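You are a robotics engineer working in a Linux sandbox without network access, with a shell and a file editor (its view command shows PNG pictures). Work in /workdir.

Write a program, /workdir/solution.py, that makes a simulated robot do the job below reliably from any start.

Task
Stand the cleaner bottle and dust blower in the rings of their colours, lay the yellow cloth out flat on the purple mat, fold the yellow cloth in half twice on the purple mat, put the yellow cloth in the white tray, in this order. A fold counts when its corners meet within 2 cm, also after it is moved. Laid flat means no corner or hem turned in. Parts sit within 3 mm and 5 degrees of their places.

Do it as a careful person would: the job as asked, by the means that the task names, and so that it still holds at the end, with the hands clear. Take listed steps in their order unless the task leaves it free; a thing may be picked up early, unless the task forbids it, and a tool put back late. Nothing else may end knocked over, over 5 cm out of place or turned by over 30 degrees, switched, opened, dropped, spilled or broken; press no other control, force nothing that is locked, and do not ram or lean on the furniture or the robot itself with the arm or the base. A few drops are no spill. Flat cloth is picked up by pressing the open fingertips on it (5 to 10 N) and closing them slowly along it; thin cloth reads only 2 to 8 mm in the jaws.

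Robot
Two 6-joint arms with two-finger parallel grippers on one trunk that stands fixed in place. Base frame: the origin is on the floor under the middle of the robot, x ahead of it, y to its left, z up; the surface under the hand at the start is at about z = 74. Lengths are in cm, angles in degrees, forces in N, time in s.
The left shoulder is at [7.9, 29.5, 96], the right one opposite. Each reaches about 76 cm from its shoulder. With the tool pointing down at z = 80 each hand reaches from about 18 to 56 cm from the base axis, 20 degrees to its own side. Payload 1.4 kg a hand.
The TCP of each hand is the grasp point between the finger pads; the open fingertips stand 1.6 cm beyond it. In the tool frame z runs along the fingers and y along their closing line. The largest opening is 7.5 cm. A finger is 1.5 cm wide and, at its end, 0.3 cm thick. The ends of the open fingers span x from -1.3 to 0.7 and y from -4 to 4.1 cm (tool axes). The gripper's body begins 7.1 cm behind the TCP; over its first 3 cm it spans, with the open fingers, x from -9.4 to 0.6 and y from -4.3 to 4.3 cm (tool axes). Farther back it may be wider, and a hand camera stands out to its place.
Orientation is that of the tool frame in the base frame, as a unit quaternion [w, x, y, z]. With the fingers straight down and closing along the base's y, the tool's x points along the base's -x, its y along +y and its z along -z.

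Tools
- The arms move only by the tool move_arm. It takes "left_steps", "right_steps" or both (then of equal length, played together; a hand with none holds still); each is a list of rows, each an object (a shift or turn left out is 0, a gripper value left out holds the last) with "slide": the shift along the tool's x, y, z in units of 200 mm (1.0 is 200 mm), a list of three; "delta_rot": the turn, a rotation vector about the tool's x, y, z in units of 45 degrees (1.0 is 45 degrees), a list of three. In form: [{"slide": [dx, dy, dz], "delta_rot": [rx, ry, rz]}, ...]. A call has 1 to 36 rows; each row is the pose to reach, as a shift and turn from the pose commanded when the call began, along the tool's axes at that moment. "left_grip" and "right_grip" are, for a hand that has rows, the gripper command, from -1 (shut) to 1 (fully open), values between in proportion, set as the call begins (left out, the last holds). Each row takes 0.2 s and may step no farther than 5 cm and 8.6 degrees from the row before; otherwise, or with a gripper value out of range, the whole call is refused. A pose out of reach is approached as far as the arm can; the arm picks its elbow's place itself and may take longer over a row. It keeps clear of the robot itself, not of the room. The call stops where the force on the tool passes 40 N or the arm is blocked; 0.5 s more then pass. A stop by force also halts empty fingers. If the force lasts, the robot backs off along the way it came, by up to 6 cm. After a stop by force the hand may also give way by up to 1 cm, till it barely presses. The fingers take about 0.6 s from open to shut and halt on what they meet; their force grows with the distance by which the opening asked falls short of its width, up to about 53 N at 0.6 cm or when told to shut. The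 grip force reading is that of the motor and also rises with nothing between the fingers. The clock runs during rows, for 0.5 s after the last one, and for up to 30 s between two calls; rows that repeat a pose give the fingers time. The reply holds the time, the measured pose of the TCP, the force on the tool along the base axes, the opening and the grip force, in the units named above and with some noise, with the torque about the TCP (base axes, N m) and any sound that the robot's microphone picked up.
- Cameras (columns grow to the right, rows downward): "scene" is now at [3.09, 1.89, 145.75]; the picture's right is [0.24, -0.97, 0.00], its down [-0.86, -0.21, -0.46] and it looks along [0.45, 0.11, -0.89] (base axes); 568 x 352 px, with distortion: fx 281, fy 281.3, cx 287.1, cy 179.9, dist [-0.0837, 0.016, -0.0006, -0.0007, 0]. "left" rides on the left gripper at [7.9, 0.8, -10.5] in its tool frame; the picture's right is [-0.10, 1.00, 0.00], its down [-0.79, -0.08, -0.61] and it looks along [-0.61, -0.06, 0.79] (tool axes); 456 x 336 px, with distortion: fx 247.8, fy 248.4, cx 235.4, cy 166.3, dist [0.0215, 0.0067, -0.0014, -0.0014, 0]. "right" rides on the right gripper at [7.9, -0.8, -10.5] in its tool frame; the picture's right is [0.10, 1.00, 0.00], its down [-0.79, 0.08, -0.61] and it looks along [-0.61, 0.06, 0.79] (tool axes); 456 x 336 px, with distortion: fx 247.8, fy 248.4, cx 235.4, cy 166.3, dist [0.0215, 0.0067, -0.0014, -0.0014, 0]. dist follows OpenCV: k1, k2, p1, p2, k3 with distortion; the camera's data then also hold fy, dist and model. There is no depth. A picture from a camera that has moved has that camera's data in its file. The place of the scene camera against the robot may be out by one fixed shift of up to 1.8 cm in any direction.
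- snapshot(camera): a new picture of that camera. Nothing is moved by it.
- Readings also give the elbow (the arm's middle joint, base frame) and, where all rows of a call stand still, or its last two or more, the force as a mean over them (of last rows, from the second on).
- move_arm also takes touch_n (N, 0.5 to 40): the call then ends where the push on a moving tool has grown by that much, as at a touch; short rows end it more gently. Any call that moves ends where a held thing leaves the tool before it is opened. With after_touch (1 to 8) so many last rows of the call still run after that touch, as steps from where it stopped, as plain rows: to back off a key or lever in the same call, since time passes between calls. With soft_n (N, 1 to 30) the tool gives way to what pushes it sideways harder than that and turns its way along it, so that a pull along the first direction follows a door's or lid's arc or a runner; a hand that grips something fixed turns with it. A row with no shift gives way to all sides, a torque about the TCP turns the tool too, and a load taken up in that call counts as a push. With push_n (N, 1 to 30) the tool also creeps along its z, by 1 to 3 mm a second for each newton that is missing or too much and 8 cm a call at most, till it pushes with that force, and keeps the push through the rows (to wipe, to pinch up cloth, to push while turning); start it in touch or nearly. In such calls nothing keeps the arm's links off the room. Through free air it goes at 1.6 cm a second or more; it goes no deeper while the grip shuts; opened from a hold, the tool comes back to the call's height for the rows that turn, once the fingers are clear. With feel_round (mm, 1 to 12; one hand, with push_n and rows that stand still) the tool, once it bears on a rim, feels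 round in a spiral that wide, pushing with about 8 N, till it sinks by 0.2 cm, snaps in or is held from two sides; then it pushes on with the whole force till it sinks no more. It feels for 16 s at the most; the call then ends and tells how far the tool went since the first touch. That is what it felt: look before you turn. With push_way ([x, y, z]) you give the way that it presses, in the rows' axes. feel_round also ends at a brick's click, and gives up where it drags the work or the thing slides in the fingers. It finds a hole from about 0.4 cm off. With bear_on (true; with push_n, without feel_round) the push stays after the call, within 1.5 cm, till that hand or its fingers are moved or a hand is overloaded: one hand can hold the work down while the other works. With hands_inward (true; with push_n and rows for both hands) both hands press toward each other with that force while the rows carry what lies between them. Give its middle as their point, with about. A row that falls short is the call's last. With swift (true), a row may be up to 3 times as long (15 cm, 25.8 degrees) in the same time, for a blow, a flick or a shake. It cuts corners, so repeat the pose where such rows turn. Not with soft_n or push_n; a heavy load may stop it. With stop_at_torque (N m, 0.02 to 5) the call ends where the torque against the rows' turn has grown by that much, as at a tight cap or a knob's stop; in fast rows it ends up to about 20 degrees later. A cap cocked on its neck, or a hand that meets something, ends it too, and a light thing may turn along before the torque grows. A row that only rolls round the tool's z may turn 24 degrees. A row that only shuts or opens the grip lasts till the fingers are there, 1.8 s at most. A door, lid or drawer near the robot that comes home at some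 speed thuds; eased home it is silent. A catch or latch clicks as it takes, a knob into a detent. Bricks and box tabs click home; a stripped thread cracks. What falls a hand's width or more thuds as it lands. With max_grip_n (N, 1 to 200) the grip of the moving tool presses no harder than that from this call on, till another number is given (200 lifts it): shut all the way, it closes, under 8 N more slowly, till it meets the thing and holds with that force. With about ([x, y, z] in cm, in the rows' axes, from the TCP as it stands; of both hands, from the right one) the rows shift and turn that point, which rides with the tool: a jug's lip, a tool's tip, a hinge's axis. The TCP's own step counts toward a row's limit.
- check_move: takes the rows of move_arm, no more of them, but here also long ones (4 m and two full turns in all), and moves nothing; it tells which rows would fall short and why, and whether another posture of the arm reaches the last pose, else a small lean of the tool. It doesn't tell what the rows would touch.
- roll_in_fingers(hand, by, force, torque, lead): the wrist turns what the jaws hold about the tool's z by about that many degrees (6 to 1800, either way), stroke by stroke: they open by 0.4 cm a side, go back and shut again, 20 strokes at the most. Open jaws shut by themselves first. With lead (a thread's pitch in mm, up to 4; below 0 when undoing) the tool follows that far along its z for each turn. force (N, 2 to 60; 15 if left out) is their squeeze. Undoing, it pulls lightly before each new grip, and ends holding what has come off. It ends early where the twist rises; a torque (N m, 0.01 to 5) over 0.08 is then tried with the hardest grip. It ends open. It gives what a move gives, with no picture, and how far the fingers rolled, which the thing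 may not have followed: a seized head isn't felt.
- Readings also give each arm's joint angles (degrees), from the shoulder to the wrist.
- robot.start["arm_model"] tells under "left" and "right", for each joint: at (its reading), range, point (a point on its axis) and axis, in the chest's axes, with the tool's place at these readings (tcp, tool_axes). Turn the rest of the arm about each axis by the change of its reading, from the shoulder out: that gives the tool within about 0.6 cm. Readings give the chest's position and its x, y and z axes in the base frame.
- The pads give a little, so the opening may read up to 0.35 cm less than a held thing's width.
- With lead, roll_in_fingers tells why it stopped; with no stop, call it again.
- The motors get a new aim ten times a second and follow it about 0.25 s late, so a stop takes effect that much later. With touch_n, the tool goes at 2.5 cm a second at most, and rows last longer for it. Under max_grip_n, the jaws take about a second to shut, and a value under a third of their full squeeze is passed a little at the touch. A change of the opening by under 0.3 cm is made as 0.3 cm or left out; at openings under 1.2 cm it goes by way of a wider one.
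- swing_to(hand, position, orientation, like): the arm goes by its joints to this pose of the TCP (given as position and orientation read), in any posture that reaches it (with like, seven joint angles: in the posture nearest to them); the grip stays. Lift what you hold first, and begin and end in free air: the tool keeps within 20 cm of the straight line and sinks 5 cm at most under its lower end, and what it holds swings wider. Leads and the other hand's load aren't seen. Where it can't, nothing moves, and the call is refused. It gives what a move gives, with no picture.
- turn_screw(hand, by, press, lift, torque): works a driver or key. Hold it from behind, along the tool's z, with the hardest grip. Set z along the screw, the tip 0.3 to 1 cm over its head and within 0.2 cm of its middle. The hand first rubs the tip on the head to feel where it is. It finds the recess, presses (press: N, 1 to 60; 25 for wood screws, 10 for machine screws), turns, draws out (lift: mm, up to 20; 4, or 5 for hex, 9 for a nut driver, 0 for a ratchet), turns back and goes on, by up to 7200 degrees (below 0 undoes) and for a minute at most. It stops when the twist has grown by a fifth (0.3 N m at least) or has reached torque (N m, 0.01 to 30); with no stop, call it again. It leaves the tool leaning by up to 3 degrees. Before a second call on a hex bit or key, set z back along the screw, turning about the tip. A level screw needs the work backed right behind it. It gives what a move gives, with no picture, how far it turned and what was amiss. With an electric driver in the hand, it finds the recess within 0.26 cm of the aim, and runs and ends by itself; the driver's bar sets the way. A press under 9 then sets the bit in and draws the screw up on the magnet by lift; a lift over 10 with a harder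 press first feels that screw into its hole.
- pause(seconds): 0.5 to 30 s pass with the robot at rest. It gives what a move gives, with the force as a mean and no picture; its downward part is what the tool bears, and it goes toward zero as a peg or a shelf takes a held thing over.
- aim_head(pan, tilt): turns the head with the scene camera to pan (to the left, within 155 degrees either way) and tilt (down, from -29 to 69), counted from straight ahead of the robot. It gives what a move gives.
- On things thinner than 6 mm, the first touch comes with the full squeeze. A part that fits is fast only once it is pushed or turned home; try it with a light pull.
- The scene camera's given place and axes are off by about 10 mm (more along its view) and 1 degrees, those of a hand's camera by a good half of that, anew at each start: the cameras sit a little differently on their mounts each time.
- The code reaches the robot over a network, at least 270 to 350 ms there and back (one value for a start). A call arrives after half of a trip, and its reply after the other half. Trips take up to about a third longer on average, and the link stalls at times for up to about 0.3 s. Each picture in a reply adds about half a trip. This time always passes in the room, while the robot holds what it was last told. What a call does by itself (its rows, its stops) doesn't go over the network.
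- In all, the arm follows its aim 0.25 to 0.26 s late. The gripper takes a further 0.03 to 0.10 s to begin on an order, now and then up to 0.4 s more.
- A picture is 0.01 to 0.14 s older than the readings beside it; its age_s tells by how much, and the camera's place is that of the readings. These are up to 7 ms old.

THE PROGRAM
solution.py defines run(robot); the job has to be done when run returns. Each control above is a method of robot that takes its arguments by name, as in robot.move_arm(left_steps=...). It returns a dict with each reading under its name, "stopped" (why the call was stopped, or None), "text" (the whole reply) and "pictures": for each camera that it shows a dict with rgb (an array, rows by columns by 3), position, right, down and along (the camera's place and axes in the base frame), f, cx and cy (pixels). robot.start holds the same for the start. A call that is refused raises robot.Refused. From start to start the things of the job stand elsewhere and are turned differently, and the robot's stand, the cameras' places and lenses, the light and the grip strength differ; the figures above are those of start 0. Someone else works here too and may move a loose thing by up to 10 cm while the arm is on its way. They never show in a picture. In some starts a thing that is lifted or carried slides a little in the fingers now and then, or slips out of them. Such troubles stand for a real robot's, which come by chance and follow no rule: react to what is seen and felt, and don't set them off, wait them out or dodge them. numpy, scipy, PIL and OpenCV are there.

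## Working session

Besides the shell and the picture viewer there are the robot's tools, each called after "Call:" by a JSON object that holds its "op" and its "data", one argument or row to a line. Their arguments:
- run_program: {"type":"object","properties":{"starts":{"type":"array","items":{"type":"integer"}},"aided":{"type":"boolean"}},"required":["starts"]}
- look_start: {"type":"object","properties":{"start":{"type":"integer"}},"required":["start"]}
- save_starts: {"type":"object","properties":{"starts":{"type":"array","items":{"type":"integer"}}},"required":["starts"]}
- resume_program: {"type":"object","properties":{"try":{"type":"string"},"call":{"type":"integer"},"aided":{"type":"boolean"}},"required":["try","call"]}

Start 0 reads:
t: 0.0
left_position: [32.92, 21.95, 95.94]
left_orientation: [0.003, 0.003, 1.0, 0.002]
left_ft_force: [-0.2, 0.3, -0.8]
left_ft_torque: [0.0, -0.03, 0.01]
left_finger_gap: 7.5
left_finger_force: 0.1
left_joint angles: [14.6, 11.2, 0.0, 96.9, 71.7, 90.3, 14.3]
left_elbow: [12.89, 28.22, 121.88]
right_position: [31.3, -11.83, 95.94]
right_orientation: [0.003, -0.003, 1.0, 0.004]
right_ft_force: [-0.2, 0.6, -0.4]
right_ft_torque: [-0.01, 0.02, -0.01]
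right_finger_gap: 7.5
right_finger_force: 0.0
right_joint angles: [31.4, 16.4, 0.0, 90.4, 72.7, 89.7, 31.1]
right_elbow: [14.11, -25.1, 121.3]
chest position: [0.01, 0.0, 96.01]
chest axes: [[1.0, -0.0002, 0.0], [0.0002, 1.0, 0.0], [0.0, 0.0, 1.0]]
head pan, tilt: [13.8, 62.4]
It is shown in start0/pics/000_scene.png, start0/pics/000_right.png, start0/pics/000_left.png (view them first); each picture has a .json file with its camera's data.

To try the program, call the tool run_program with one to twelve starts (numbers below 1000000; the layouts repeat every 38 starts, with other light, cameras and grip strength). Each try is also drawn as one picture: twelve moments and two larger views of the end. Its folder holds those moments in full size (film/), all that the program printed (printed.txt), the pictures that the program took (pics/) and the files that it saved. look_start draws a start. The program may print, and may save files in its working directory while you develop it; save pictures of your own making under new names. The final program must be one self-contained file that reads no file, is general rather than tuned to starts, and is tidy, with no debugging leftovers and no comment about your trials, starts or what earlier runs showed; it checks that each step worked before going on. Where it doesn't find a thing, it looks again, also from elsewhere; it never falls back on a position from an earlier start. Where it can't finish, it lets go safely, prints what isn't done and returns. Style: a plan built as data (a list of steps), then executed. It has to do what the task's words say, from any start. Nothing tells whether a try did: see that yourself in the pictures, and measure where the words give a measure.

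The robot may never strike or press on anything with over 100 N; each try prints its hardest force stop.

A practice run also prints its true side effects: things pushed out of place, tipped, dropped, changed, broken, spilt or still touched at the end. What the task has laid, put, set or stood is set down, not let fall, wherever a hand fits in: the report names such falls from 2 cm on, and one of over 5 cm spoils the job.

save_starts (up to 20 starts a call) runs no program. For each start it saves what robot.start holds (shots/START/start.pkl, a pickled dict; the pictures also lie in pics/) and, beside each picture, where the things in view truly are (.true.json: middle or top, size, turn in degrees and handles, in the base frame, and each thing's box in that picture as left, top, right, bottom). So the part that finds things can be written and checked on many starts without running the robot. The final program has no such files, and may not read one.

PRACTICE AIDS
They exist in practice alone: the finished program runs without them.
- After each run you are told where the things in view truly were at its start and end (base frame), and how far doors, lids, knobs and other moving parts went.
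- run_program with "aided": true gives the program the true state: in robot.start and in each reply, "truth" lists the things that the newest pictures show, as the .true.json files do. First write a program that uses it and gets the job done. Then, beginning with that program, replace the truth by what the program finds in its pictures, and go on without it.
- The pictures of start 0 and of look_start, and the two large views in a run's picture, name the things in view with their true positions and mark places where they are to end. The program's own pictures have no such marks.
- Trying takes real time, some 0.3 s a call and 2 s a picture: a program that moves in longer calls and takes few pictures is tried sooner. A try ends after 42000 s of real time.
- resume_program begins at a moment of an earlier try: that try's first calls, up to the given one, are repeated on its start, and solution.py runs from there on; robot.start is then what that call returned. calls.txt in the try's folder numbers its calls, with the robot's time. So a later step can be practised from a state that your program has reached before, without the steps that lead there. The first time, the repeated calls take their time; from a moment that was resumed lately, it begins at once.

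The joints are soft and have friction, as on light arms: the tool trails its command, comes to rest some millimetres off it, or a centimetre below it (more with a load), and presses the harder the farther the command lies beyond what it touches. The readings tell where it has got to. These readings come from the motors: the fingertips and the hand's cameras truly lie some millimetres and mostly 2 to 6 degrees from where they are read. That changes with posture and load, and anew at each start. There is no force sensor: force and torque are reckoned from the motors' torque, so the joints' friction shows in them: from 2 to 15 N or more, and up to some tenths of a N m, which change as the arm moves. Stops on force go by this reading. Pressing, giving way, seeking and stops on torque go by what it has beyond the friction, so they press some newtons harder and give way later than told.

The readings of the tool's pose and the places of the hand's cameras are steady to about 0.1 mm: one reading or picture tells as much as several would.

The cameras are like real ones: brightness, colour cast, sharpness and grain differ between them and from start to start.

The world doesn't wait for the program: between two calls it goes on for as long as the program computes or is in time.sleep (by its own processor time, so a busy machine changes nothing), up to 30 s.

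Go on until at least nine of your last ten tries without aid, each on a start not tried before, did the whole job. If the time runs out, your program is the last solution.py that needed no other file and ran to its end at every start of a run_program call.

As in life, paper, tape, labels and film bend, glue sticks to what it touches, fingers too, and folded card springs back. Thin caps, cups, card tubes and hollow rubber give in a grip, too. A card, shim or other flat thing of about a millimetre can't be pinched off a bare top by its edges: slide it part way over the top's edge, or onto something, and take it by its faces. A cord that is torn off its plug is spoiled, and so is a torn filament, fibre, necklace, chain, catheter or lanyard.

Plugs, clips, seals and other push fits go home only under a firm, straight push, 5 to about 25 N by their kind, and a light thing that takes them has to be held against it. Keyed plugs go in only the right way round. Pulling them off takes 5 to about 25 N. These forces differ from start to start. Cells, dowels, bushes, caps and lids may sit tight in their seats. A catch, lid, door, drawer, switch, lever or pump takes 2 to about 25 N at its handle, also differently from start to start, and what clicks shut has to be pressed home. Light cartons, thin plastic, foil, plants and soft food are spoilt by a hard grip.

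```bash
cd /workdir; ls -laR . | head -50; for f in start0/pics/*.json; do echo $f; cat $f; echo; done; nproc; free -g; python3 -c "import numpy, scipy, cv2, PIL; print(numpy.__version__, scipy.__version__, cv2.__version__, PIL.__version__)"; python3 --version; pip list 2>/dev/null
```

```text
.:
total 16
drwxr-xr-x  4 agent agent 4096 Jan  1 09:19 .
drwxr-xr-x 22 root  root  4096 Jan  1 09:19 ..
drwxr-xr-x  2 agent agent 4096 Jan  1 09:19 pics
drwxr-xr-x  3 agent agent 4096 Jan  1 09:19 start0

./pics:
total 8
drwxr-xr-x 2 agent agent 4096 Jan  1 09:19 .
drwxr-xr-x 4 agent agent 4096 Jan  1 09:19 ..

./start0:
total 12
drwxr-xr-x 3 agent agent 4096 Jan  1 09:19 .
drwxr-xr-x 4 agent agent 4096 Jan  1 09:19 ..
drwxr-xr-x 2 agent agent 4096 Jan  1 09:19 pics

./start0/pics:
total 624
drwxr-xr-x 2 agent agent   4096 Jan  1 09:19 .
drwxr-xr-x 3 agent agent   4096 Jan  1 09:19 ..
-rw-r--r-- 1 agent agent    276 Jan  1  1970 000_left.json
-rw-r--r-- 1 agent agent 167125 Jan  1  1970 000_left.png
-rw-r--r-- 1 agent agent    273 Jan  1  1970 000_right.json
-rw-r--r-- 1 agent agent 183737 Jan  1  1970 000_right.png
-rw-r--r-- 1 agent agent    272 Jan  1  1970 000_scene.json
-rw-r--r-- 1 agent agent 264325 Jan  1  1970 000_scene.png
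start0/pics/000_left.json
{"position": [24.83, 22.77, 106.37], "right": [0.1019, 0.9948, 0.0052], "down": [0.7839, -0.0835, 0.6152], "along": [0.6125, -0.0586, -0.7883], "f": 247.8, "cx": 235.4, "cy": 166.3, "fy": 248.4, "dist": [0.0215, 0.0067, -0.0014, -0.0014, 0], "model": "radial", "age_s": 0.024}
start0/pics/000_right.json
{"position": [23.38, -12.76, 106.27], "right": [-0.1036, 0.9946, 0.009], "down": [0.7833, 0.0759, 0.617], "along": [0.6129, 0.071, -0.7869], "f": 247.8, "cx": 235.4, "cy": 166.3, "fy": 248.4, "dist": [0.0215, 0.0067, -0.0014, -0.0014, 0], "model": "radial", "age_s": 0.037}
start0/pics/000_scene.json
{"position": [3.09, 1.89, 145.75], "right": [0.2389, -0.971, 0.0], "down": [-0.8606, -0.2117, -0.4633], "along": [0.4499, 0.1107, -0.8862], "f": 281.0, "cx": 287.1, "cy": 179.9, "fy": 281.3, "dist": [-0.0837, 0.016, -0.0006, -0.0007, 0], "model": "radial", "age_s": 0.041}
2
               total        used        free      shared  buff/cache   available
Mem:               3           0           3           0           0           3
Swap:              0           0           0
2.3.5 1.16.1 4.12.0 12.3.0
Python 3.13.15
```

View /workdir/start0/pics/000_scene.png

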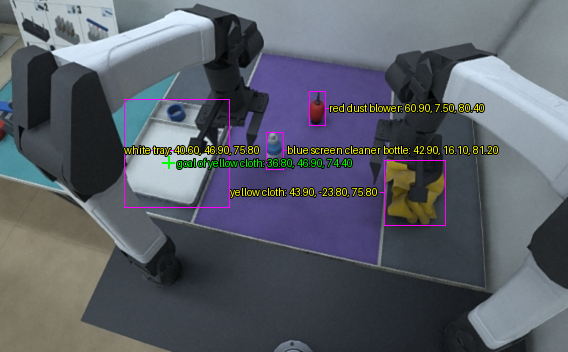

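View /workdir/start0/pics/000_right.png

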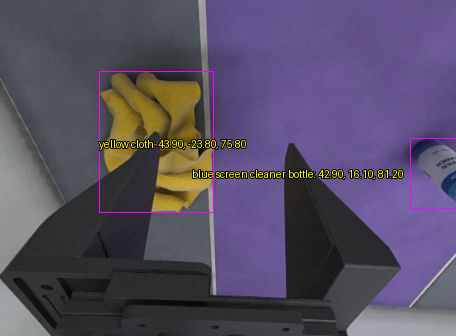

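View /workdir/start0/pics/000_left.png

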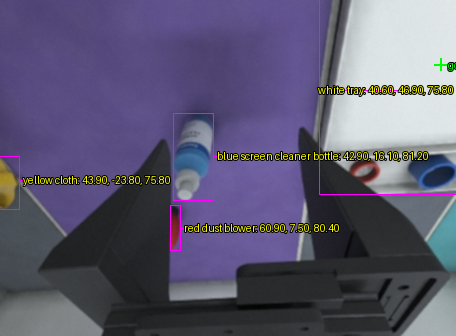

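Call:
{"op": "save_starts", "data": {
  "starts": [0,1,2,3,4,5,6,7,8,9,10,11,12,13,14,15,16,17,18,19]
}}

```text
shots/0: start.pkl, pics/000_scene.true.json, pics/000_right.true.json, pics/000_left.true.json
shots/1: start.pkl, pics/000_scene.true.json, pics/000_right.true.json, pics/000_left.true.json
shots/2: start.pkl, pics/000_scene.true.json, pics/000_right.true.json, pics/000_left.true.json
shots/3: start.pkl, pics/000_scene.true.json, pics/000_right.true.json, pics/000_left.true.json
shots/4: start.pkl, pics/000_scene.true.json, pics/000_right.true.json, pics/000_left.true.json
shots/5: start.pkl, pics/000_scene.true.json, pics/000_right.true.json, pics/000_left.true.json
shots/6: start.pkl, pics/000_scene.true.json, pics/000_right.true.json, pics/000_left.true.json
shots/7: start.pkl, pics/000_scene.true.json, pics/000_right.true.json, pics/000_left.true.json
shots/8: start.pkl, pics/000_scene.true.json, pics/000_right.true.json, pics/000_left.true.json
shots/9: start.pkl, pics/000_scene.true.json, pics/000_right.true.json, pics/000_left.true.json
shots/10: start.pkl, pics/000_scene.true.json, pics/000_right.true.json, pics/000_left.true.json
shots/11: start.pkl, pics/000_scene.true.json, pics/000_right.true.json, pics/000_left.true.json
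shots/12: start.pkl, pics/000_scene.true.json, pics/000_right.true.json, pics/000_left.true.json
shots/13: start.pkl, pics/000_scene.true.json, pics/000_right.true.json, pics/000_left.true.json
shots/14: start.pkl, pics/000_scene.true.json, pics/000_right.true.json, pics/000_left.true.json
shots/15: start.pkl, pics/000_scene.true.json, pics/000_right.true.json, pics/000_left.true.json
shots/16: start.pkl, pics/000_scene.true.json, pics/000_right.true.json, pics/000_left.true.json
shots/17: start.pkl, pics/000_scene.true.json, pics/000_right.true.json, pics/000_left.true.json
shots/18: start.pkl, pics/000_scene.true.json, pics/000_right.true.json, pics/000_left.true.json
shots/19: start.pkl, pics/000_scene.true.json, pics/000_right.true.json, pics/000_left.true.json
```

Call:
{"op": "look_start", "data": {
  "start": 1
}}

```text
t: 0.0
left_position: [27.17, 44.98, 95.91]
left_orientation: [-0.001, -0.002, 1.0, 0.004]
left_ft_force: [0.6, -0.8, -0.7]
left_ft_torque: [0.0, -0.02, -0.02]
left_finger_gap: 7.5
left_finger_force: 0.0
left_joint angles: [-30.2, 5.4, 0.0, 103.7, 70.7, 90.4, -29.9]
left_elbow: [9.9, 32.19, 122.29]
right_position: [29.82, -14.95, 100.02]
right_orientation: [0.0, -0.002, 1.0, 0.003]
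right_ft_force: [-1.3, 0.0, -1.1]
right_ft_torque: [-0.04, 0.03, 0.02]
right_finger_gap: 7.5
right_finger_force: 0.2
right_joint angles: [28.0, 10.4, 0.0, 88.6, 80.8, 89.7, 27.7]
right_elbow: [11.99, -26.81, 121.99]
chest position: [0.0, -0.01, 96.0]
chest axes: [[1.0, -0.0002, 0.0], [0.0002, 1.0, 0.0], [0.0, 0.0, 1.0]]
head pan, tilt: [1.7, 65.1]
pictures: runs/002_start1/pics/000_scene.png, runs/002_start1/pics/000_right.png, runs/002_start1/pics/000_left.png
```

Call:
{"op": "save_starts", "data": {
  "starts": [20,21,22,23]
}}

```text
shots/20: start.pkl, pics/000_scene.true.json, pics/000_right.true.json, pics/000_left.true.json
shots/21: start.pkl, pics/000_scene.true.json, pics/000_right.true.json, pics/000_left.true.json
shots/22: start.pkl, pics/000_scene.true.json, pics/000_right.true.json, pics/000_left.true.json
shots/23: start.pkl, pics/000_scene.true.json, pics/000_right.true.json, pics/000_left.true.json
```

```bash
cd /workdir; ls -R shots/0 runs; for f in shots/0/pics/*.true.json; do echo $f; cat $f; echo; done; python3 -c "
import pickle
d=pickle.load(open('shots/0/start.pkl','rb'))
for k,v in d.items():
    if k=='pictures':
        for c,p in v.items(): print(c,{a:(b.shape if hasattr(b,'shape') else b) for a,b in p.items()})
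    else: print(k,':',v)
"
```

```text
runs:
002_start1

runs/002_start1:
pics

runs/002_start1/pics:
000_left.json
000_left.png
000_right.json
000_right.png
000_scene.json
000_scene.png

shots/0:
pics
start.pkl

shots/0/pics:
000_left.json
000_left.png
000_left.true.json
000_right.json
000_right.png
000_right.true.json
000_scene.json
000_scene.png
000_scene.true.json
shots/0/pics/000_left.true.json
{"time_s": 0.0, "things": [{"name": "blue screen cleaner bottle", "centre": [42.9, 16.1, 81.2], "size": [4.1, 4.1, 14.4], "yaw": -69.0, "tilt": 0, "foot_top_z": [74.0, 88.4], "box": [173, 113, 213, 200]}, {"name": "red dust blower", "centre": [60.9, 7.5, 80.4], "size": [4.9, 4.8, 12.8], "yaw": 2.0, "tilt": 0, "foot_top_z": [74.0, 86.8], "box": [170, 205, 180, 250]}, {"name": "yellow cloth", "centre": [43.9, -23.8, 75.8], "corners": [[55.1, -19.7, 74.4], [34.5, -16.9, 75.7], [33.5, -28.1, 74.9], [51.8, -31.2, 75.5]], "top_z": 79.9, "own_corners": [[37.6, -19.3, 74.1], [36.0, -30.8, 74.1], [51.3, -24.1, 74.1], [43.5, -15.6, 74.5]], "lies_open": 0.25, "box": [-2, 156, 19, 209]}, {"name": "purple mat", "top": [54.6, 8.6, 74.0], "size": [49.2, 69.2], "yaw": -90.0}, {"name": "white tray", "top": [36.8, 46.9, 74.4], "size": [24.8, 24.4], "yaw": -90.0}, {"name": "white tray", "centre": [40.6, 46.9, 75.8], "size": [25.6, 33.0, 3.6], "yaw": -90.0, "tilt": 0, "foot_top_z": [74.0, 77.6], "box": [319, -10, 475, 194]}]}
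shots/0/pics/000_right.true.json
{"time_s": 0.0, "things": [{"name": "blue screen cleaner bottle", "centre": [42.9, 16.1, 81.2], "size": [4.1, 4.1, 14.4], "yaw": -69.0, "tilt": 0, "foot_top_z": [74.0, 88.4], "box": [410, 138, 471, 208]}, {"name": "red dust blower", "centre": [60.9, 7.5, 80.4], "size": [4.9, 4.8, 12.8], "yaw": 2.0, "tilt": 0, "foot_top_z": [74.0, 86.8]}, {"name": "yellow cloth", "centre": [43.9, -23.8, 75.8], "corners": [[55.1, -19.7, 74.4], [34.5, -16.9, 75.7], [33.5, -28.1, 74.9], [51.8, -31.2, 75.5]], "top_z": 79.9, "own_corners": [[37.6, -19.3, 74.1], [36.0, -30.8, 74.1], [51.3, -24.1, 74.1], [43.5, -15.6, 74.5]], "lies_open": 0.25, "box": [99, 71, 213, 212]}, {"name": "purple mat", "top": [54.6, 8.6, 74.0], "size": [49.2, 69.2], "yaw": -90.0}, {"name": "white tray", "top": [36.8, 46.9, 74.4], "size": [24.8, 24.4], "yaw": -90.0}, {"name": "white tray", "centre": [40.6, 46.9, 75.8], "size": [25.6, 33.0, 3.6], "yaw": -90.0, "tilt": 0, "foot_top_z": [74.0, 77.6]}]}
shots/0/pics/000_scene.true.json
{"time_s": 0.0, "things": [{"name": "blue screen cleaner bottle", "centre": [42.9, 16.1, 81.2], "size": [4.1, 4.1, 14.4], "yaw": -69.0, "tilt": 0, "foot_top_z": [74.0, 88.4], "box": [266, 132, 283, 169]}, {"name": "red dust blower", "centre": [60.9, 7.5, 80.4], "size": [4.9, 4.8, 12.8], "yaw": 2.0, "tilt": 0, "foot_top_z": [74.0, 86.8], "box": [309, 91, 325, 125]}, {"name": "yellow cloth", "centre": [43.9, -23.8, 75.8], "corners": [[55.1, -19.7, 74.4], [34.5, -16.9, 75.7], [33.5, -28.1, 74.9], [51.8, -31.2, 75.5]], "top_z": 79.9, "own_corners": [[37.6, -19.3, 74.1], [36.0, -30.8, 74.1], [51.3, -24.1, 74.1], [43.5, -15.6, 74.5]], "lies_open": 0.25, "box": [384, 160, 445, 225]}, {"name": "purple mat", "top": [54.6, 8.6, 74.0], "size": [49.2, 69.2], "yaw": -90.0},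 {"name": "white tray", "top": [36.8, 46.9, 74.4], "size": [24.8, 24.4], "yaw": -90.0}, {"name": "white tray", "centre": [40.6, 46.9, 75.8], "size": [25.6, 33.0, 3.6], "yaw": -90.0, "tilt": 0, "foot_top_z": [74.0, 77.6], "box": [124, 99, 229, 207]}]}
stopped : None
text : t: 0.0
left_position: [32.92, 21.95, 95.94]
left_orientation: [0.003, 0.003, 1.0, 0.002]
left_ft_force: [-0.2, 0.3, -0.8]
left_ft_torque: [0.0, -0.03, 0.01]
left_finger_gap: 7.5
left_finger_force: 0.1
left_joint angles: [14.6, 11.2, 0.0, 96.9, 71.7, 90.3, 14.3]
left_elbow: [12.89, 28.22, 121.88]
right_position: [31.3, -11.83, 95.94]
right_orientation: [0.003, -0.003, 1.0, 0.004]
right_ft_force: [-0.2, 0.6, -0.4]
right_ft_torque: [-0.01, 0.02, -0.01]
right_finger_gap: 7.5
right_finger_force: 0.0
right_joint angles: [31.4, 16.4, 0.0, 90.4, 72.7, 89.7, 31.1]
right_elbow: [14.11, -25.1, 121.3]
chest position: [0.01, 0.0, 96.01]
chest axes: [[1.0, -0.0002, 0.0], [0.0002, 1.0, 0.0], [0.0, 0.0, 1.0]]
head pan, tilt: [13.8, 62.4]
t : 0.0
left_position : [32.92, 21.95, 95.94]
left_orientation : [0.003, 0.003, 1.0, 0.002]
left_ft_force : [-0.2, 0.3, -0.8]
left_ft_torque : [0.0, -0.03, 0.01]
left_finger_gap : 7.5
left_finger_force : 0.1
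left_joint angles : [14.6, 11.2, 0.0, 96.9, 71.7, 90.3, 14.3]
left_elbow : [12.89, 28.22, 121.88]
right_position : [31.3, -11.83, 95.94]
right_orientation : [0.003, -0.003, 1.0, 0.004]
right_ft_force : [-0.2, 0.6, -0.4]
right_ft_torque : [-0.01, 0.02, -0.01]
right_finger_gap : 7.5
right_finger_force : 0.0
right_joint angles : [31.4, 16.4, 0.0, 90.4, 72.7, 89.7, 31.1]
right_elbow : [14.11, -25.1, 121.3]
chest position : [0.01, 0.0, 96.01]
chest axes : [[1.0, -0.0002, 0.0], [0.0002, 1.0, 0.0], [0.0, 0.0, 1.0]]
head pan, tilt : [13.8, 62.4]
scene {'position': (3,), 'right': (3,), 'down': (3,), 'along': (3,), 'f': 281.0, 'cx': 287.1, 'cy': 179.9, 'fy': 281.3, 'dist': (5,), 'model': 'radial', 'age_s': 0.041, 'rgb': (352, 568, 3)}
right {'position': (3,), 'right': (3,), 'down': (3,), 'along': (3,), 'f': 247.8, 'cx': 235.4, 'cy': 166.3, 'fy': 248.4, 'dist': (5,), 'model': 'radial', 'age_s': 0.037, 'rgb': (336, 456, 3)}
left {'position': (3,), 'right': (3,), 'down': (3,), 'along': (3,), 'f': 247.8, 'cx': 235.4, 'cy': 166.3, 'fy': 248.4, 'dist': (5,), 'model': 'radial', 'age_s': 0.024, 'rgb': (336, 456, 3)}
arm_model : {'left': {'at': [14.57, 11.22, 0.01, 96.91, 71.67, 90.27, 14.29], 'range': [[-148.0, 173.0], [-88.0, 118.0], [0.0, 0.0], [2.0, 175.0], [-88.0, 88.0], [2.0, 178.0], [-118.0, 118.0]], 'point': [[6.0, 30.0, -4.09], [7.94, 29.49, 0.0], [7.94, 29.49, 0.0], [12.91, 28.2, 25.9], [37.25, 21.87, 23.97], [41.1, 20.87, 16.58], [37.29, 21.88, 13.04]], 'axis': [[0.0, 0.0, -1.0], [0.2516, 0.9678, 0.0], [0.0, 0.0, 0.0], [0.2516, 0.9678, 0.0], [0.2516, 0.9678, 0.0], [0.9678, -0.2516, 0.0034], [-0.0044, -0.0037, 1.0]], 'slides': [False, False, False, False, False, False, False], 'tcp': [32.95, 21.95, -0.08], 'tool_axes': [[-1.0, 0.005, -0.0044], [0.0049, 1.0, 0.0037], [0.0044, 0.0037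, -1.0]]}, 'right': {'at': [31.37, 16.37, 0.0, 90.39, 72.74, 89.73, 31.07], 'range': [[-148.0, 173.0], [-88.0, 118.0], [0.0, 0.0], [2.0, 175.0], [-88.0, 88.0], [2.0, 178.0], [-118.0, 118.0]], 'point': [[6.0, -30.0, -4.09], [7.71, -28.96, 0.0], [7.71, -28.96, 0.0], [14.06, -25.08, 25.33], [35.57, -11.97, 24.01], [38.99, -9.88, 16.65], [35.64, -11.91, 13.08]], 'axis': [[0.0, 0.0, 1.0], [-0.5206, 0.8538, 0.0], [0.0, 0.0, 0.0], [-0.5206, 0.8538, 0.0], [-0.5206, 0.8538, 0.0], [-0.8538, -0.5206, -0.0088], [0.0051, 0.0086, -1.0]], 'slides': [False, False, False, False, False, False, False], 'tcp': [31.31, -11.82, -0.04], 'tool_axes': [[-1.0, -0.0053, -0.0051], [-0.0053, 1.0, 0.0086], [0.0051, 0.0086, -1.0]]}}
```

```bash
cd /workdir; mkdir -p dev view; cat > dev/mont.py <<'EOF'
import sys
from PIL import Image, ImageDraw
def mont(files,out,cols=3,scale=1.0,labels=None):
    ims=[Image.open(f).convert('RGB') if isinstance(f,str) else Image.fromarray(f) for f in files]
    if scale!=1: ims=[i.resize((int(i.width*scale),int(i.height*scale)),Image.LANCZOS) for i in ims]
    w=max(i.width for i in ims);h=max(i.height for i in ims)
    rows=(len(ims)+cols-1)//cols
    M=Image.new('RGB',(w*cols,h*rows))
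    for k,i in enumerate(ims):
        M.paste(i,((k%cols)*w,(k//cols)*h))
        lab=labels[k] if labels else (files[k][-28:] if isinstance(files[k],str) else str(k))
        ImageDraw.Draw(M).text(((k%cols)*w+3,(k//cols)*h+3),lab,fill=(255,0,0))
    M.save(out)
if __name__=='__main__':
    mont(sys.argv[4:],sys.argv[1],int(sys.argv[2]),float(sys.argv[3]))
EOF
python3 - <<'EOF'
import sys,pickle,json
sys.path.insert(0,'dev')
from mont import mont
ims=[pickle.load(open(f'shots/{s}/start.pkl','rb'))['pictures']['scene']['rgb'] for s in range(24)]
mont(ims[:12],'view/a.png',3,labels=[str(i) for i in range(12)])
mont(ims[12:],'view/b.png',3,labels=[str(i) for i in range(12,24)])
for s in range(24):
    d=pickle.load(open(f'shots/{s}/start.pkl','rb'))
    print('==',s,d['left_position'],d['right_position'],d['head pan, tilt'], d['chest position'])
    seen={}
    for c in ['scene','left','right']:
        for t in json.load(open(f'shots/{s}/pics/000_{c}.true.json'))['things']:
            t.pop('box',None)
            seen[(t['name'],'top' in t)]=t
    for t in seen.values():
        print('  ',t['name'],t.get('centre',t.get('top')),t.get('size'),t.get('yaw'),t.get('lies_open',''),t.get('top_z',''))
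EOF
```

```text
== 0 [32.92, 21.95, 95.94] [31.3, -11.83, 95.94] [13.8, 62.4] [0.01, 0.0, 96.01]
   blue screen cleaner bottle [42.9, 16.1, 81.2] [4.1, 4.1, 14.4] -69.0  
   red dust blower [60.9, 7.5, 80.4] [4.9, 4.8, 12.8] 2.0  
   yellow cloth [43.9, -23.8, 75.8] None None 0.25 79.9
   purple mat [54.6, 8.6, 74.0] [49.2, 69.2] -90.0  
   white tray [36.8, 46.9, 74.4] [24.8, 24.4] -90.0  
   white tray [40.6, 46.9, 75.8] [25.6, 33.0, 3.6] -90.0  
== 1 [27.17, 44.98, 95.91] [29.82, -14.95, 100.02] [1.7, 65.1] [0.0, -0.01, 96.0]
   blue screen cleaner bottle [46.8, 6.0, 81.2] [4.1, 4.1, 14.4] 112.0  
   red dust blower [38.6, 17.0, 80.4] [4.9, 4.8, 12.8] -73.0  
   yellow cloth [43.0, -30.8, 75.8] None None 0.26 80.3
   purple mat [49.6, -1.4, 74.0] [49.2, 69.2] -90.0  
   white tray [31.8, 36.9, 74.4] [24.8, 24.4] -90.0  
   white tray [35.6, 36.9, 75.8] [25.6, 33.0, 3.6] -90.0  
   red-taped hard disk [32.6, 64.8, 79.6] [1.5, 7.0, 10.0] -90.0  
   disk holder [32.6, 64.8, 75.6] [6.4, 9.6, 3.3] -90.0  
   hard disk [32.6, 78.2, 80.4] [1.5, 7.0, 10.0] -90.0  
   blue hold-down bar [32.6, 84.8, 86.1] [22.0, 2.8, 1.2] -90.0  
   disk dock [32.6, 84.8, 80.7] [22.0, 9.2, 13.5] -90.0  
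== 2 [23.8, 48.64, 99.02] [32.02, -9.64, 95.97] [14.5, 66.0] [0.01, 0.01, 95.99]
   blue screen cleaner bottle [45.7, 18.4, 81.2] [4.1, 4.1, 14.4] -124.0  
   red dust blower [41.2, 10.5, 80.4] [4.9, 4.8, 12.8] -105.0  
   yellow cloth [36.3, -31.6, 75.8] None None 0.25 80.0
   purple mat [49.6, 8.6, 74.0] [49.2, 69.2] -90.0  
   white tray [31.8, 46.9, 74.4] [24.8, 24.4] -90.0  
   white tray [35.6, 46.9, 75.8] [25.6, 33.0, 3.6] -90.0  
   red-taped hard disk [32.6, 74.8, 79.6] [1.5, 7.0, 10.0] -90.0  
   disk holder [32.6, 74.8, 75.6] [6.4, 9.6, 3.3] -90.0  
== 3 [35.48, 17.27, 95.97] [35.09, -18.29, 95.96] [8.2, 65.8] [-0.01, 0.01, 96.0]
   blue screen cleaner bottle [47.9, 4.4, 81.2] [4.1, 4.1, 14.4] 11.0  
   red dust blower [39.9, 13.2, 80.4] [4.9, 4.8, 12.8] -119.0  
   yellow cloth [41.8, -27.1, 75.7] None None 0.26 79.8
   purple mat [49.6, 3.6, 74.0] [49.2, 69.2] -90.0  
   white tray [31.8, 41.9, 74.4] [24.8, 24.4] -90.0  
   white tray [35.6, 41.9, 75.8] [25.6, 33.0, 3.6] -90.0  
== 4 [24.0, 48.96, 98.92] [26.83, -5.58, 95.96] [14.9, 68.8] [-0.0, -0.01, 96.02]
   blue screen cleaner bottle [49.1, 24.4, 81.2] [4.1, 4.1, 14.4] 36.0  
   red dust blower [50.1, 7.2, 80.4] [4.9, 4.8, 12.8] 51.0  
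   yellow cloth [43.5, -26.6, 75.7] None None 0.27 80.3
   purple mat [54.6, 8.6, 74.0] [49.2, 69.2] -90.0  
   white tray [36.8, 46.9, 74.4] [24.8, 24.4] -90.0  
   white tray [40.6, 46.9, 75.8] [25.6, 33.0, 3.6] -90.0  
   red-taped hard disk [37.6, 74.8, 79.6] [1.5, 7.0, 10.0] -90.0  
   disk holder [37.6, 74.8, 75.6] [6.4, 9.6, 3.3] -90.0  
== 5 [25.61, 47.17, 95.95] [31.31, -11.89, 95.95] [9.9, 61.1] [-0.01, 0.01, 96.0]
   blue screen cleaner bottle [48.3, 19.9, 81.2] [4.1, 4.1, 14.4] -175.0  
   red dust blower [52.3, 8.8, 80.4] [4.9, 4.8, 12.8] -170.0  
   yellow cloth [49.4, -29.5, 75.9] None None 0.24 80.5
   purple mat [59.6, 3.6, 74.0] [49.2, 69.2] -90.0  
   white tray [41.8, 41.9, 74.4] [24.8, 24.4] -90.0  
   white tray [45.6, 41.9, 75.8] [25.6, 33.0, 3.6] -90.0  
   red-taped hard disk [42.6, 69.8, 79.6] [1.5, 7.0, 10.0] -90.0  
   disk holder [42.6, 69.8, 75.6] [6.4, 9.6, 3.3] -90.0  
   hard disk [42.6, 83.2, 80.4] [1.5, 7.0, 10.0] -90.0  
== 6 [27.66, 44.36, 95.84] [29.67, -15.23, 101.86] [4.1, 65.1] [-0.01, -0.01, 95.99]
   blue screen cleaner bottle [49.2, 10.1, 81.2] [4.1, 4.1, 14.4] 89.0  
   red dust blower [37.9, 0.4, 80.4] [4.9, 4.8, 12.8] 87.0  
   yellow cloth [39.1, -34.7, 75.8] None None 0.25 80.4
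   purple mat [49.6, -1.4, 74.0] [49.2, 69.2] -90.0  
   white tray [31.8, 36.9, 74.4] [24.8, 24.4] -90.0  
   white tray [35.6, 36.9, 75.8] [25.6, 33.0, 3.6] -90.0  
   red-taped hard disk [32.6, 64.8, 79.6] [1.5, 7.0, 10.0] -90.0  
   disk holder [32.6, 64.8, 75.6] [6.4, 9.6, 3.3] -90.0  
   hard disk [32.6, 78.2, 80.4] [1.5, 7.0, 10.0] -90.0  
   blue hold-down bar [32.6, 84.8, 86.1] [22.0, 2.8, 1.2] -90.0  
   disk dock [32.6, 84.8, 80.7] [22.0, 9.2, 13.5] -90.0  
== 7 [24.91, 47.55, 98.88] [32.29, -9.12, 95.96] [2.4, 65.9] [0.01, 0.01, 95.99]
   blue screen cleaner bottle [50.0, 16.2, 81.2] [4.1, 4.1, 14.4] -26.0  
   red dust blower [31.4, 22.7, 80.4] [4.9, 4.8, 12.8] 3.0  
   yellow cloth [47.6, -32.1, 75.9] None None 0.25 81.3
   purple mat [49.6, 3.6, 74.0] [49.2, 69.2] -90.0  
   white tray [31.8, 41.9, 74.4] [24.8, 24.4] -90.0  
   white tray [35.6, 41.9, 75.8] [25.6, 33.0, 3.6] -90.0  
   red-taped hard disk [32.6, 69.8, 79.6] [1.5, 7.0, 10.0] -90.0  
   disk holder [32.6, 69.8, 75.6] [6.4, 9.6, 3.3] -90.0  
   hard disk [32.6, 83.2, 80.4] [1.5, 7.0, 10.0] -90.0  
== 8 [32.6, 22.2, 98.72] [31.96, -9.67, 95.95] [12.4, 63.3] [-0.01, 0.01, 96.0]
   blue screen cleaner bottle [37.3, 6.0, 81.2] [4.1, 4.1, 14.4] -162.0  
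   red dust blower [41.3, 19.5, 80.4] [4.9, 4.8, 12.8] -7.0  
   yellow cloth [39.0, -26.7, 75.8] None None 0.3 80.1
   purple mat [54.6, 8.6, 74.0] [49.2, 69.2] -90.0  
   white tray [36.8, 46.9, 74.4] [24.8, 24.4] -90.0  
   white tray [40.6, 46.9, 75.8] [25.6, 33.0, 3.6] -90.0  
== 9 [26.05, 46.38, 95.91] [34.92, -18.38, 95.98] [3.2, 65.3] [0.02, -0.02, 96.01]
   blue screen cleaner bottle [41.1, 13.7, 81.2] [4.1, 4.1, 14.4] -42.0  
   red dust blower [38.4, 1.0, 80.4] [4.9, 4.8, 12.8] -60.0  
   yellow cloth [43.7, -37.0, 76.0] None None 0.24 81.6
   purple mat [49.6, 3.6, 74.0] [49.2, 69.2] -90.0  
   white tray [31.8, 41.9, 74.4] [24.8, 24.4] -90.0  
   white tray [35.6, 41.9, 75.8] [25.6, 33.0, 3.6] -90.0  
   red-taped hard disk [32.6, 69.8, 79.6] [1.5, 7.0, 10.0] -90.0  
   disk holder [32.6, 69.8, 75.6] [6.4, 9.6, 3.3] -90.0  
   hard disk [32.6, 83.2, 80.4] [1.5, 7.0, 10.0] -90.0  
== 10 [25.88, 46.46, 97.85] [35.67, -17.17, 95.93] [4.3, 63.8] [0.0, -0.01, 95.98]
   blue screen cleaner bottle [44.1, 12.5, 81.2] [4.1, 4.1, 14.4] 177.0  
   red dust blower [30.5, 4.4, 80.4] [4.9, 4.8, 12.8] -28.0  
   yellow cloth [37.2, -32.0, 75.9] None None 0.25 80.5
   purple mat [49.6, 3.6, 74.0] [49.2, 69.2] -90.0  
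   white tray [31.8, 41.9, 74.4] [24.8, 24.4] -90.0  
   white tray [35.6, 41.9, 75.8] [25.6, 33.0, 3.6] -90.0  
   red-taped hard disk [32.6, 69.8, 79.6] [1.5, 7.0, 10.0] -90.0  
   disk holder [32.6, 69.8, 75.6] [6.4, 9.6, 3.3] -90.0  
== 11 [26.4, 45.7, 95.77] [29.23, -16.32, 101.28] [11.6, 61.9] [0.01, 0.0, 96.01]
   blue screen cleaner bottle [43.2, -5.4, 81.2] [4.1, 4.1, 14.4] 118.0  
   red dust blower [47.1, 7.5, 80.4] [4.9, 4.8, 12.8] 110.0  
   yellow cloth [51.2, -30.3, 75.8] None None 0.28 80.3
   purple mat [59.6, 3.6, 74.0] [49.2, 69.2] -90.0  
   white tray [41.8, 41.9, 74.4] [24.8, 24.4] -90.0  
   white tray [45.6, 41.9, 75.8] [25.6, 33.0, 3.6] -90.0  
   red-taped hard disk [42.6, 69.8, 79.6] [1.5, 7.0, 10.0] -90.0  
   disk holder [42.6, 69.8, 75.6] [6.4, 9.6, 3.3] -90.0  
   hard disk [42.6, 83.2, 80.4] [1.5, 7.0, 10.0] -90.0  
== 12 [30.38, 13.98, 100.59] [35.26, -17.99, 95.95] [2.4, 63.8] [-0.01, -0.02, 95.99]
   blue screen cleaner bottle [56.1, 5.6, 81.2] [4.1, 4.1, 14.4] -9.0  
   red dust blower [31.3, 10.8, 80.4] [4.9, 4.8, 12.8] -28.0  
   yellow cloth [50.2, -32.2, 75.8] None None 0.27 79.9
   purple mat [54.6, 3.6, 74.0] [49.2, 69.2] -90.0  
   white tray [36.8, 41.9, 74.4] [24.8, 24.4] -90.0  
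   white tray [40.6, 41.9, 75.8] [25.6, 33.0, 3.6] -90.0  
== 13 [29.13, 16.3, 99.31] [30.95, -12.35, 95.96] [10.0, 62.8] [-0.0, -0.03, 95.99]
   blue screen cleaner bottle [42.1, 4.7, 81.2] [4.1, 4.1, 14.4] -74.0  
   red dust blower [52.4, 14.5, 80.4] [4.9, 4.8, 12.8] 80.0  
   yellow cloth [39.1, -29.8, 75.9] None None 0.26 80.9
   purple mat [54.6, 8.6, 74.0] [49.2, 69.2] -90.0  
   white tray [36.8, 46.9, 74.4] [24.8, 24.4] -90.0  
   white tray [40.6, 46.9, 75.8] [25.6, 33.0, 3.6] -90.0  
== 14 [27.19, -2.32, 96.02] [28.3, -42.22, 99.85] [-34.7, 60.4] [0.01, 0.01, 96.01]
   blue screen cleaner bottle [52.5, -32.2, 81.2] [4.1, 4.1, 14.4] 106.0  
   red dust blower [35.1, -43.9, 80.4] [4.9, 4.8, 12.8] 132.0  
   yellow cloth [13.0, -64.9, 75.8] None None 0.27 81.3
   purple mat [44.7, -39.6, 74.0] [49.2, 69.2] -135.0  
   white tray [59.1, 0.1, 74.4] [24.8, 24.4] -135.0  
   white tray [61.9, -2.6, 75.8] [25.6, 33.0, 3.6] -135.0  
== 15 [25.25, 47.02, 98.12] [30.64, -13.61, 101.18] [9.0, 65.4] [0.02, 0.0, 96.0]
   blue screen cleaner bottle [34.6, 6.7, 81.2] [4.1, 4.1, 14.4] 166.0  
   red dust blower [48.5, 23.0, 80.4] [4.9, 4.8, 12.8] -149.0  
   yellow cloth [43.8, -31.4, 75.9] None None 0.25 80.4
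   purple mat [49.6, 3.6, 74.0] [49.2, 69.2] -90.0  
   white tray [31.8, 41.9, 74.4] [24.8, 24.4] -90.0  
   white tray [35.6, 41.9, 75.8] [25.6, 33.0, 3.6] -90.0  
   red-taped hard disk [32.6, 69.8, 79.6] [1.5, 7.0, 10.0] -90.0  
   disk holder [32.6, 69.8, 75.6] [6.4, 9.6, 3.3] -90.0  
== 16 [26.11, 46.62, 95.88] [29.59, -15.41, 98.01] [12.0, 63.3] [-0.01, -0.0, 96.0]
   blue screen cleaner bottle [39.9, -1.8, 81.2] [4.1, 4.1, 14.4] -45.0  
   red dust blower [50.0, 15.9, 80.4] [4.9, 4.8, 12.8] 114.0  
   yellow cloth [48.2, -30.5, 75.7] None None 0.28 80.9
   purple mat [49.6, 3.6, 74.0] [49.2, 69.2] -90.0  
   white tray [31.8, 41.9, 74.4] [24.8, 24.4] -90.0  
   white tray [35.6, 41.9, 75.8] [25.6, 33.0, 3.6] -90.0  
   red-taped hard disk [32.6, 69.8, 79.6] [1.5, 7.0, 10.0] -90.0  
   disk holder [32.6, 69.8, 75.6] [6.4, 9.6, 3.3] -90.0  
== 17 [26.26, 45.61, 100.03] [35.05, -18.56, 95.92] [-2.8, 66.9] [0.0, -0.01, 95.99]
   blue screen cleaner bottle [48.7, -5.1, 81.2] [4.1, 4.1, 14.4] -162.0  
   red dust blower [48.8, 9.2, 80.4] [4.9, 4.8, 12.8] 52.0  
   yellow cloth [52.7, -32.6, 75.7] None None 0.26 80.2
   purple mat [54.6, 3.6, 74.0] [49.2, 69.2] -90.0  
   white tray [36.8, 41.9, 74.4] [24.8, 24.4] -90.0  
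   white tray [40.6, 41.9, 75.8] [25.6, 33.0, 3.6] -90.0  
   red-taped hard disk [37.6, 69.8, 79.6] [1.5, 7.0, 10.0] -90.0  
   disk holder [37.6, 69.8, 75.6] [6.4, 9.6, 3.3] -90.0  
   hard disk [37.6, 83.2, 80.4] [1.5, 7.0, 10.0] -90.0  
== 18 [23.82, 48.85, 95.91] [32.46, -8.61, 95.95] [12.7, 63.7] [0.0, -0.01, 96.0]
   blue screen cleaner bottle [47.0, 19.5, 81.2] [4.1, 4.1, 14.4] 178.0  
   red dust blower [37.3, 13.3, 80.4] [4.9, 4.8, 12.8] 15.0  
   yellow cloth [48.9, -26.8, 75.9] None None 0.25 80.4
   purple mat [54.6, 8.6, 74.0] [49.2, 69.2] -90.0  
   white tray [36.8, 46.9, 74.4] [24.8, 24.4] -90.0  
   white tray [40.6, 46.9, 75.8] [25.6, 33.0, 3.6] -90.0  
   red-taped hard disk [37.6, 74.8, 79.6] [1.5, 7.0, 10.0] -90.0  
   disk holder [37.6, 74.8, 75.6] [6.4, 9.6, 3.3] -90.0  
   hard disk [37.6, 88.2, 80.4] [1.5, 7.0, 10.0] -90.0  
== 19 [32.05, 23.03, 98.97] [31.69, -10.48, 95.97] [13.1, 62.8] [0.02, 0.0, 96.0]
   blue screen cleaner bottle [38.4, 24.7, 81.2] [4.1, 4.1, 14.4] -97.0  
   red dust blower [31.0, 6.6, 80.4] [4.9, 4.8, 12.8] -94.0  
   yellow cloth [48.4, -26.4, 75.9] None None 0.25 81.4
   purple mat [49.6, 8.6, 74.0] [49.2, 69.2] -90.0  
   white tray [31.8, 46.9, 74.4] [24.8, 24.4] -90.0  
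   white tray [35.6, 46.9, 75.8] [25.6, 33.0, 3.6] -90.0  
== 20 [25.12, 47.56, 101.76] [31.42, -11.88, 95.92] [-7.6, 68.8] [0.0, -0.0, 95.99]
   blue screen cleaner bottle [46.3, 17.3, 81.2] [4.1, 4.1, 14.4] -64.0  
   red dust blower [37.2, 22.2, 80.4] [4.9, 4.8, 12.8] 153.0  
   yellow cloth [39.8, -32.1, 75.8] None None 0.25 80.7
   purple mat [54.6, 3.6, 74.0] [49.2, 69.2] -90.0  
   white tray [36.8, 41.9, 74.4] [24.8, 24.4] -90.0  
   white tray [40.6, 41.9, 75.8] [25.6, 33.0, 3.6] -90.0  
   red-taped hard disk [37.6, 69.8, 79.6] [1.5, 7.0, 10.0] -90.0  
   disk holder [37.6, 69.8, 75.6] [6.4, 9.6, 3.3] -90.0  
== 21 [28.98, 16.56, 99.99] [30.53, -13.88, 102.07] [9.0, 61.6] [0.0, -0.0, 95.99]
   blue screen cleaner bottle [41.0, 13.5, 81.2] [4.1, 4.1, 14.4] -9.0  
   red dust blower [52.7, 16.5, 80.4] [4.9, 4.8, 12.8] 133.0  
   yellow cloth [47.1, -31.4, 75.6] None None 0.24 79.9
   purple mat [59.6, 3.6, 74.0] [49.2, 69.2] -90.0  
   white tray [41.8, 41.9, 74.4] [24.8, 24.4] -90.0  
   white tray [45.6, 41.9, 75.8] [25.6, 33.0, 3.6] -90.0  
== 22 [30.06, 14.29, 95.96] [26.62, -5.79, 95.95] [1.8, 54.1] [-0.0, -0.0, 96.02]
   blue screen cleaner bottle [49.5, 16.3, 81.2] [4.1, 4.1, 14.4] -19.0  
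   red dust blower [48.7, 8.2, 80.4] [4.9, 4.8, 12.8] 113.0  
   yellow cloth [48.3, -28.3, 75.8] None None 0.29 80.7
   white tray [36.8, 46.9, 74.4] [24.8, 24.4] -90.0  
   white tray [40.6, 46.9, 75.8] [25.6, 33.0, 3.6] -90.0  
== 23 [31.73, 53.45, 95.92] [31.38, -11.85, 95.94] [-1.1, 61.3] [-0.02, -0.0, 95.99]
   blue screen cleaner bottle [52.5, 6.9, 81.2] [4.1, 4.1, 14.4] 78.0  
   red dust blower [49.1, 22.0, 80.4] [4.9, 4.8, 12.8] -136.0  
   yellow cloth [43.1, -33.1, 75.8] None None 0.26 80.5
   purple mat [49.6, 3.6, 74.0] [49.2, 69.2] -90.0  
   white tray [31.8, 41.9, 74.4] [24.8, 24.4] -90.0  
   red-taped hard disk [32.6, 69.8, 79.6] [1.5, 7.0, 10.0] -90.0  
   white tray [35.6, 41.9, 75.8] [25.6, 33.0, 3.6] -90.0  
   disk holder [32.6, 69.8, 75.6] [6.4, 9.6, 3.3] -90.0  
   disk dock [32.6, 89.8, 80.7] [22.0, 9.2, 13.5] -90.0  
```

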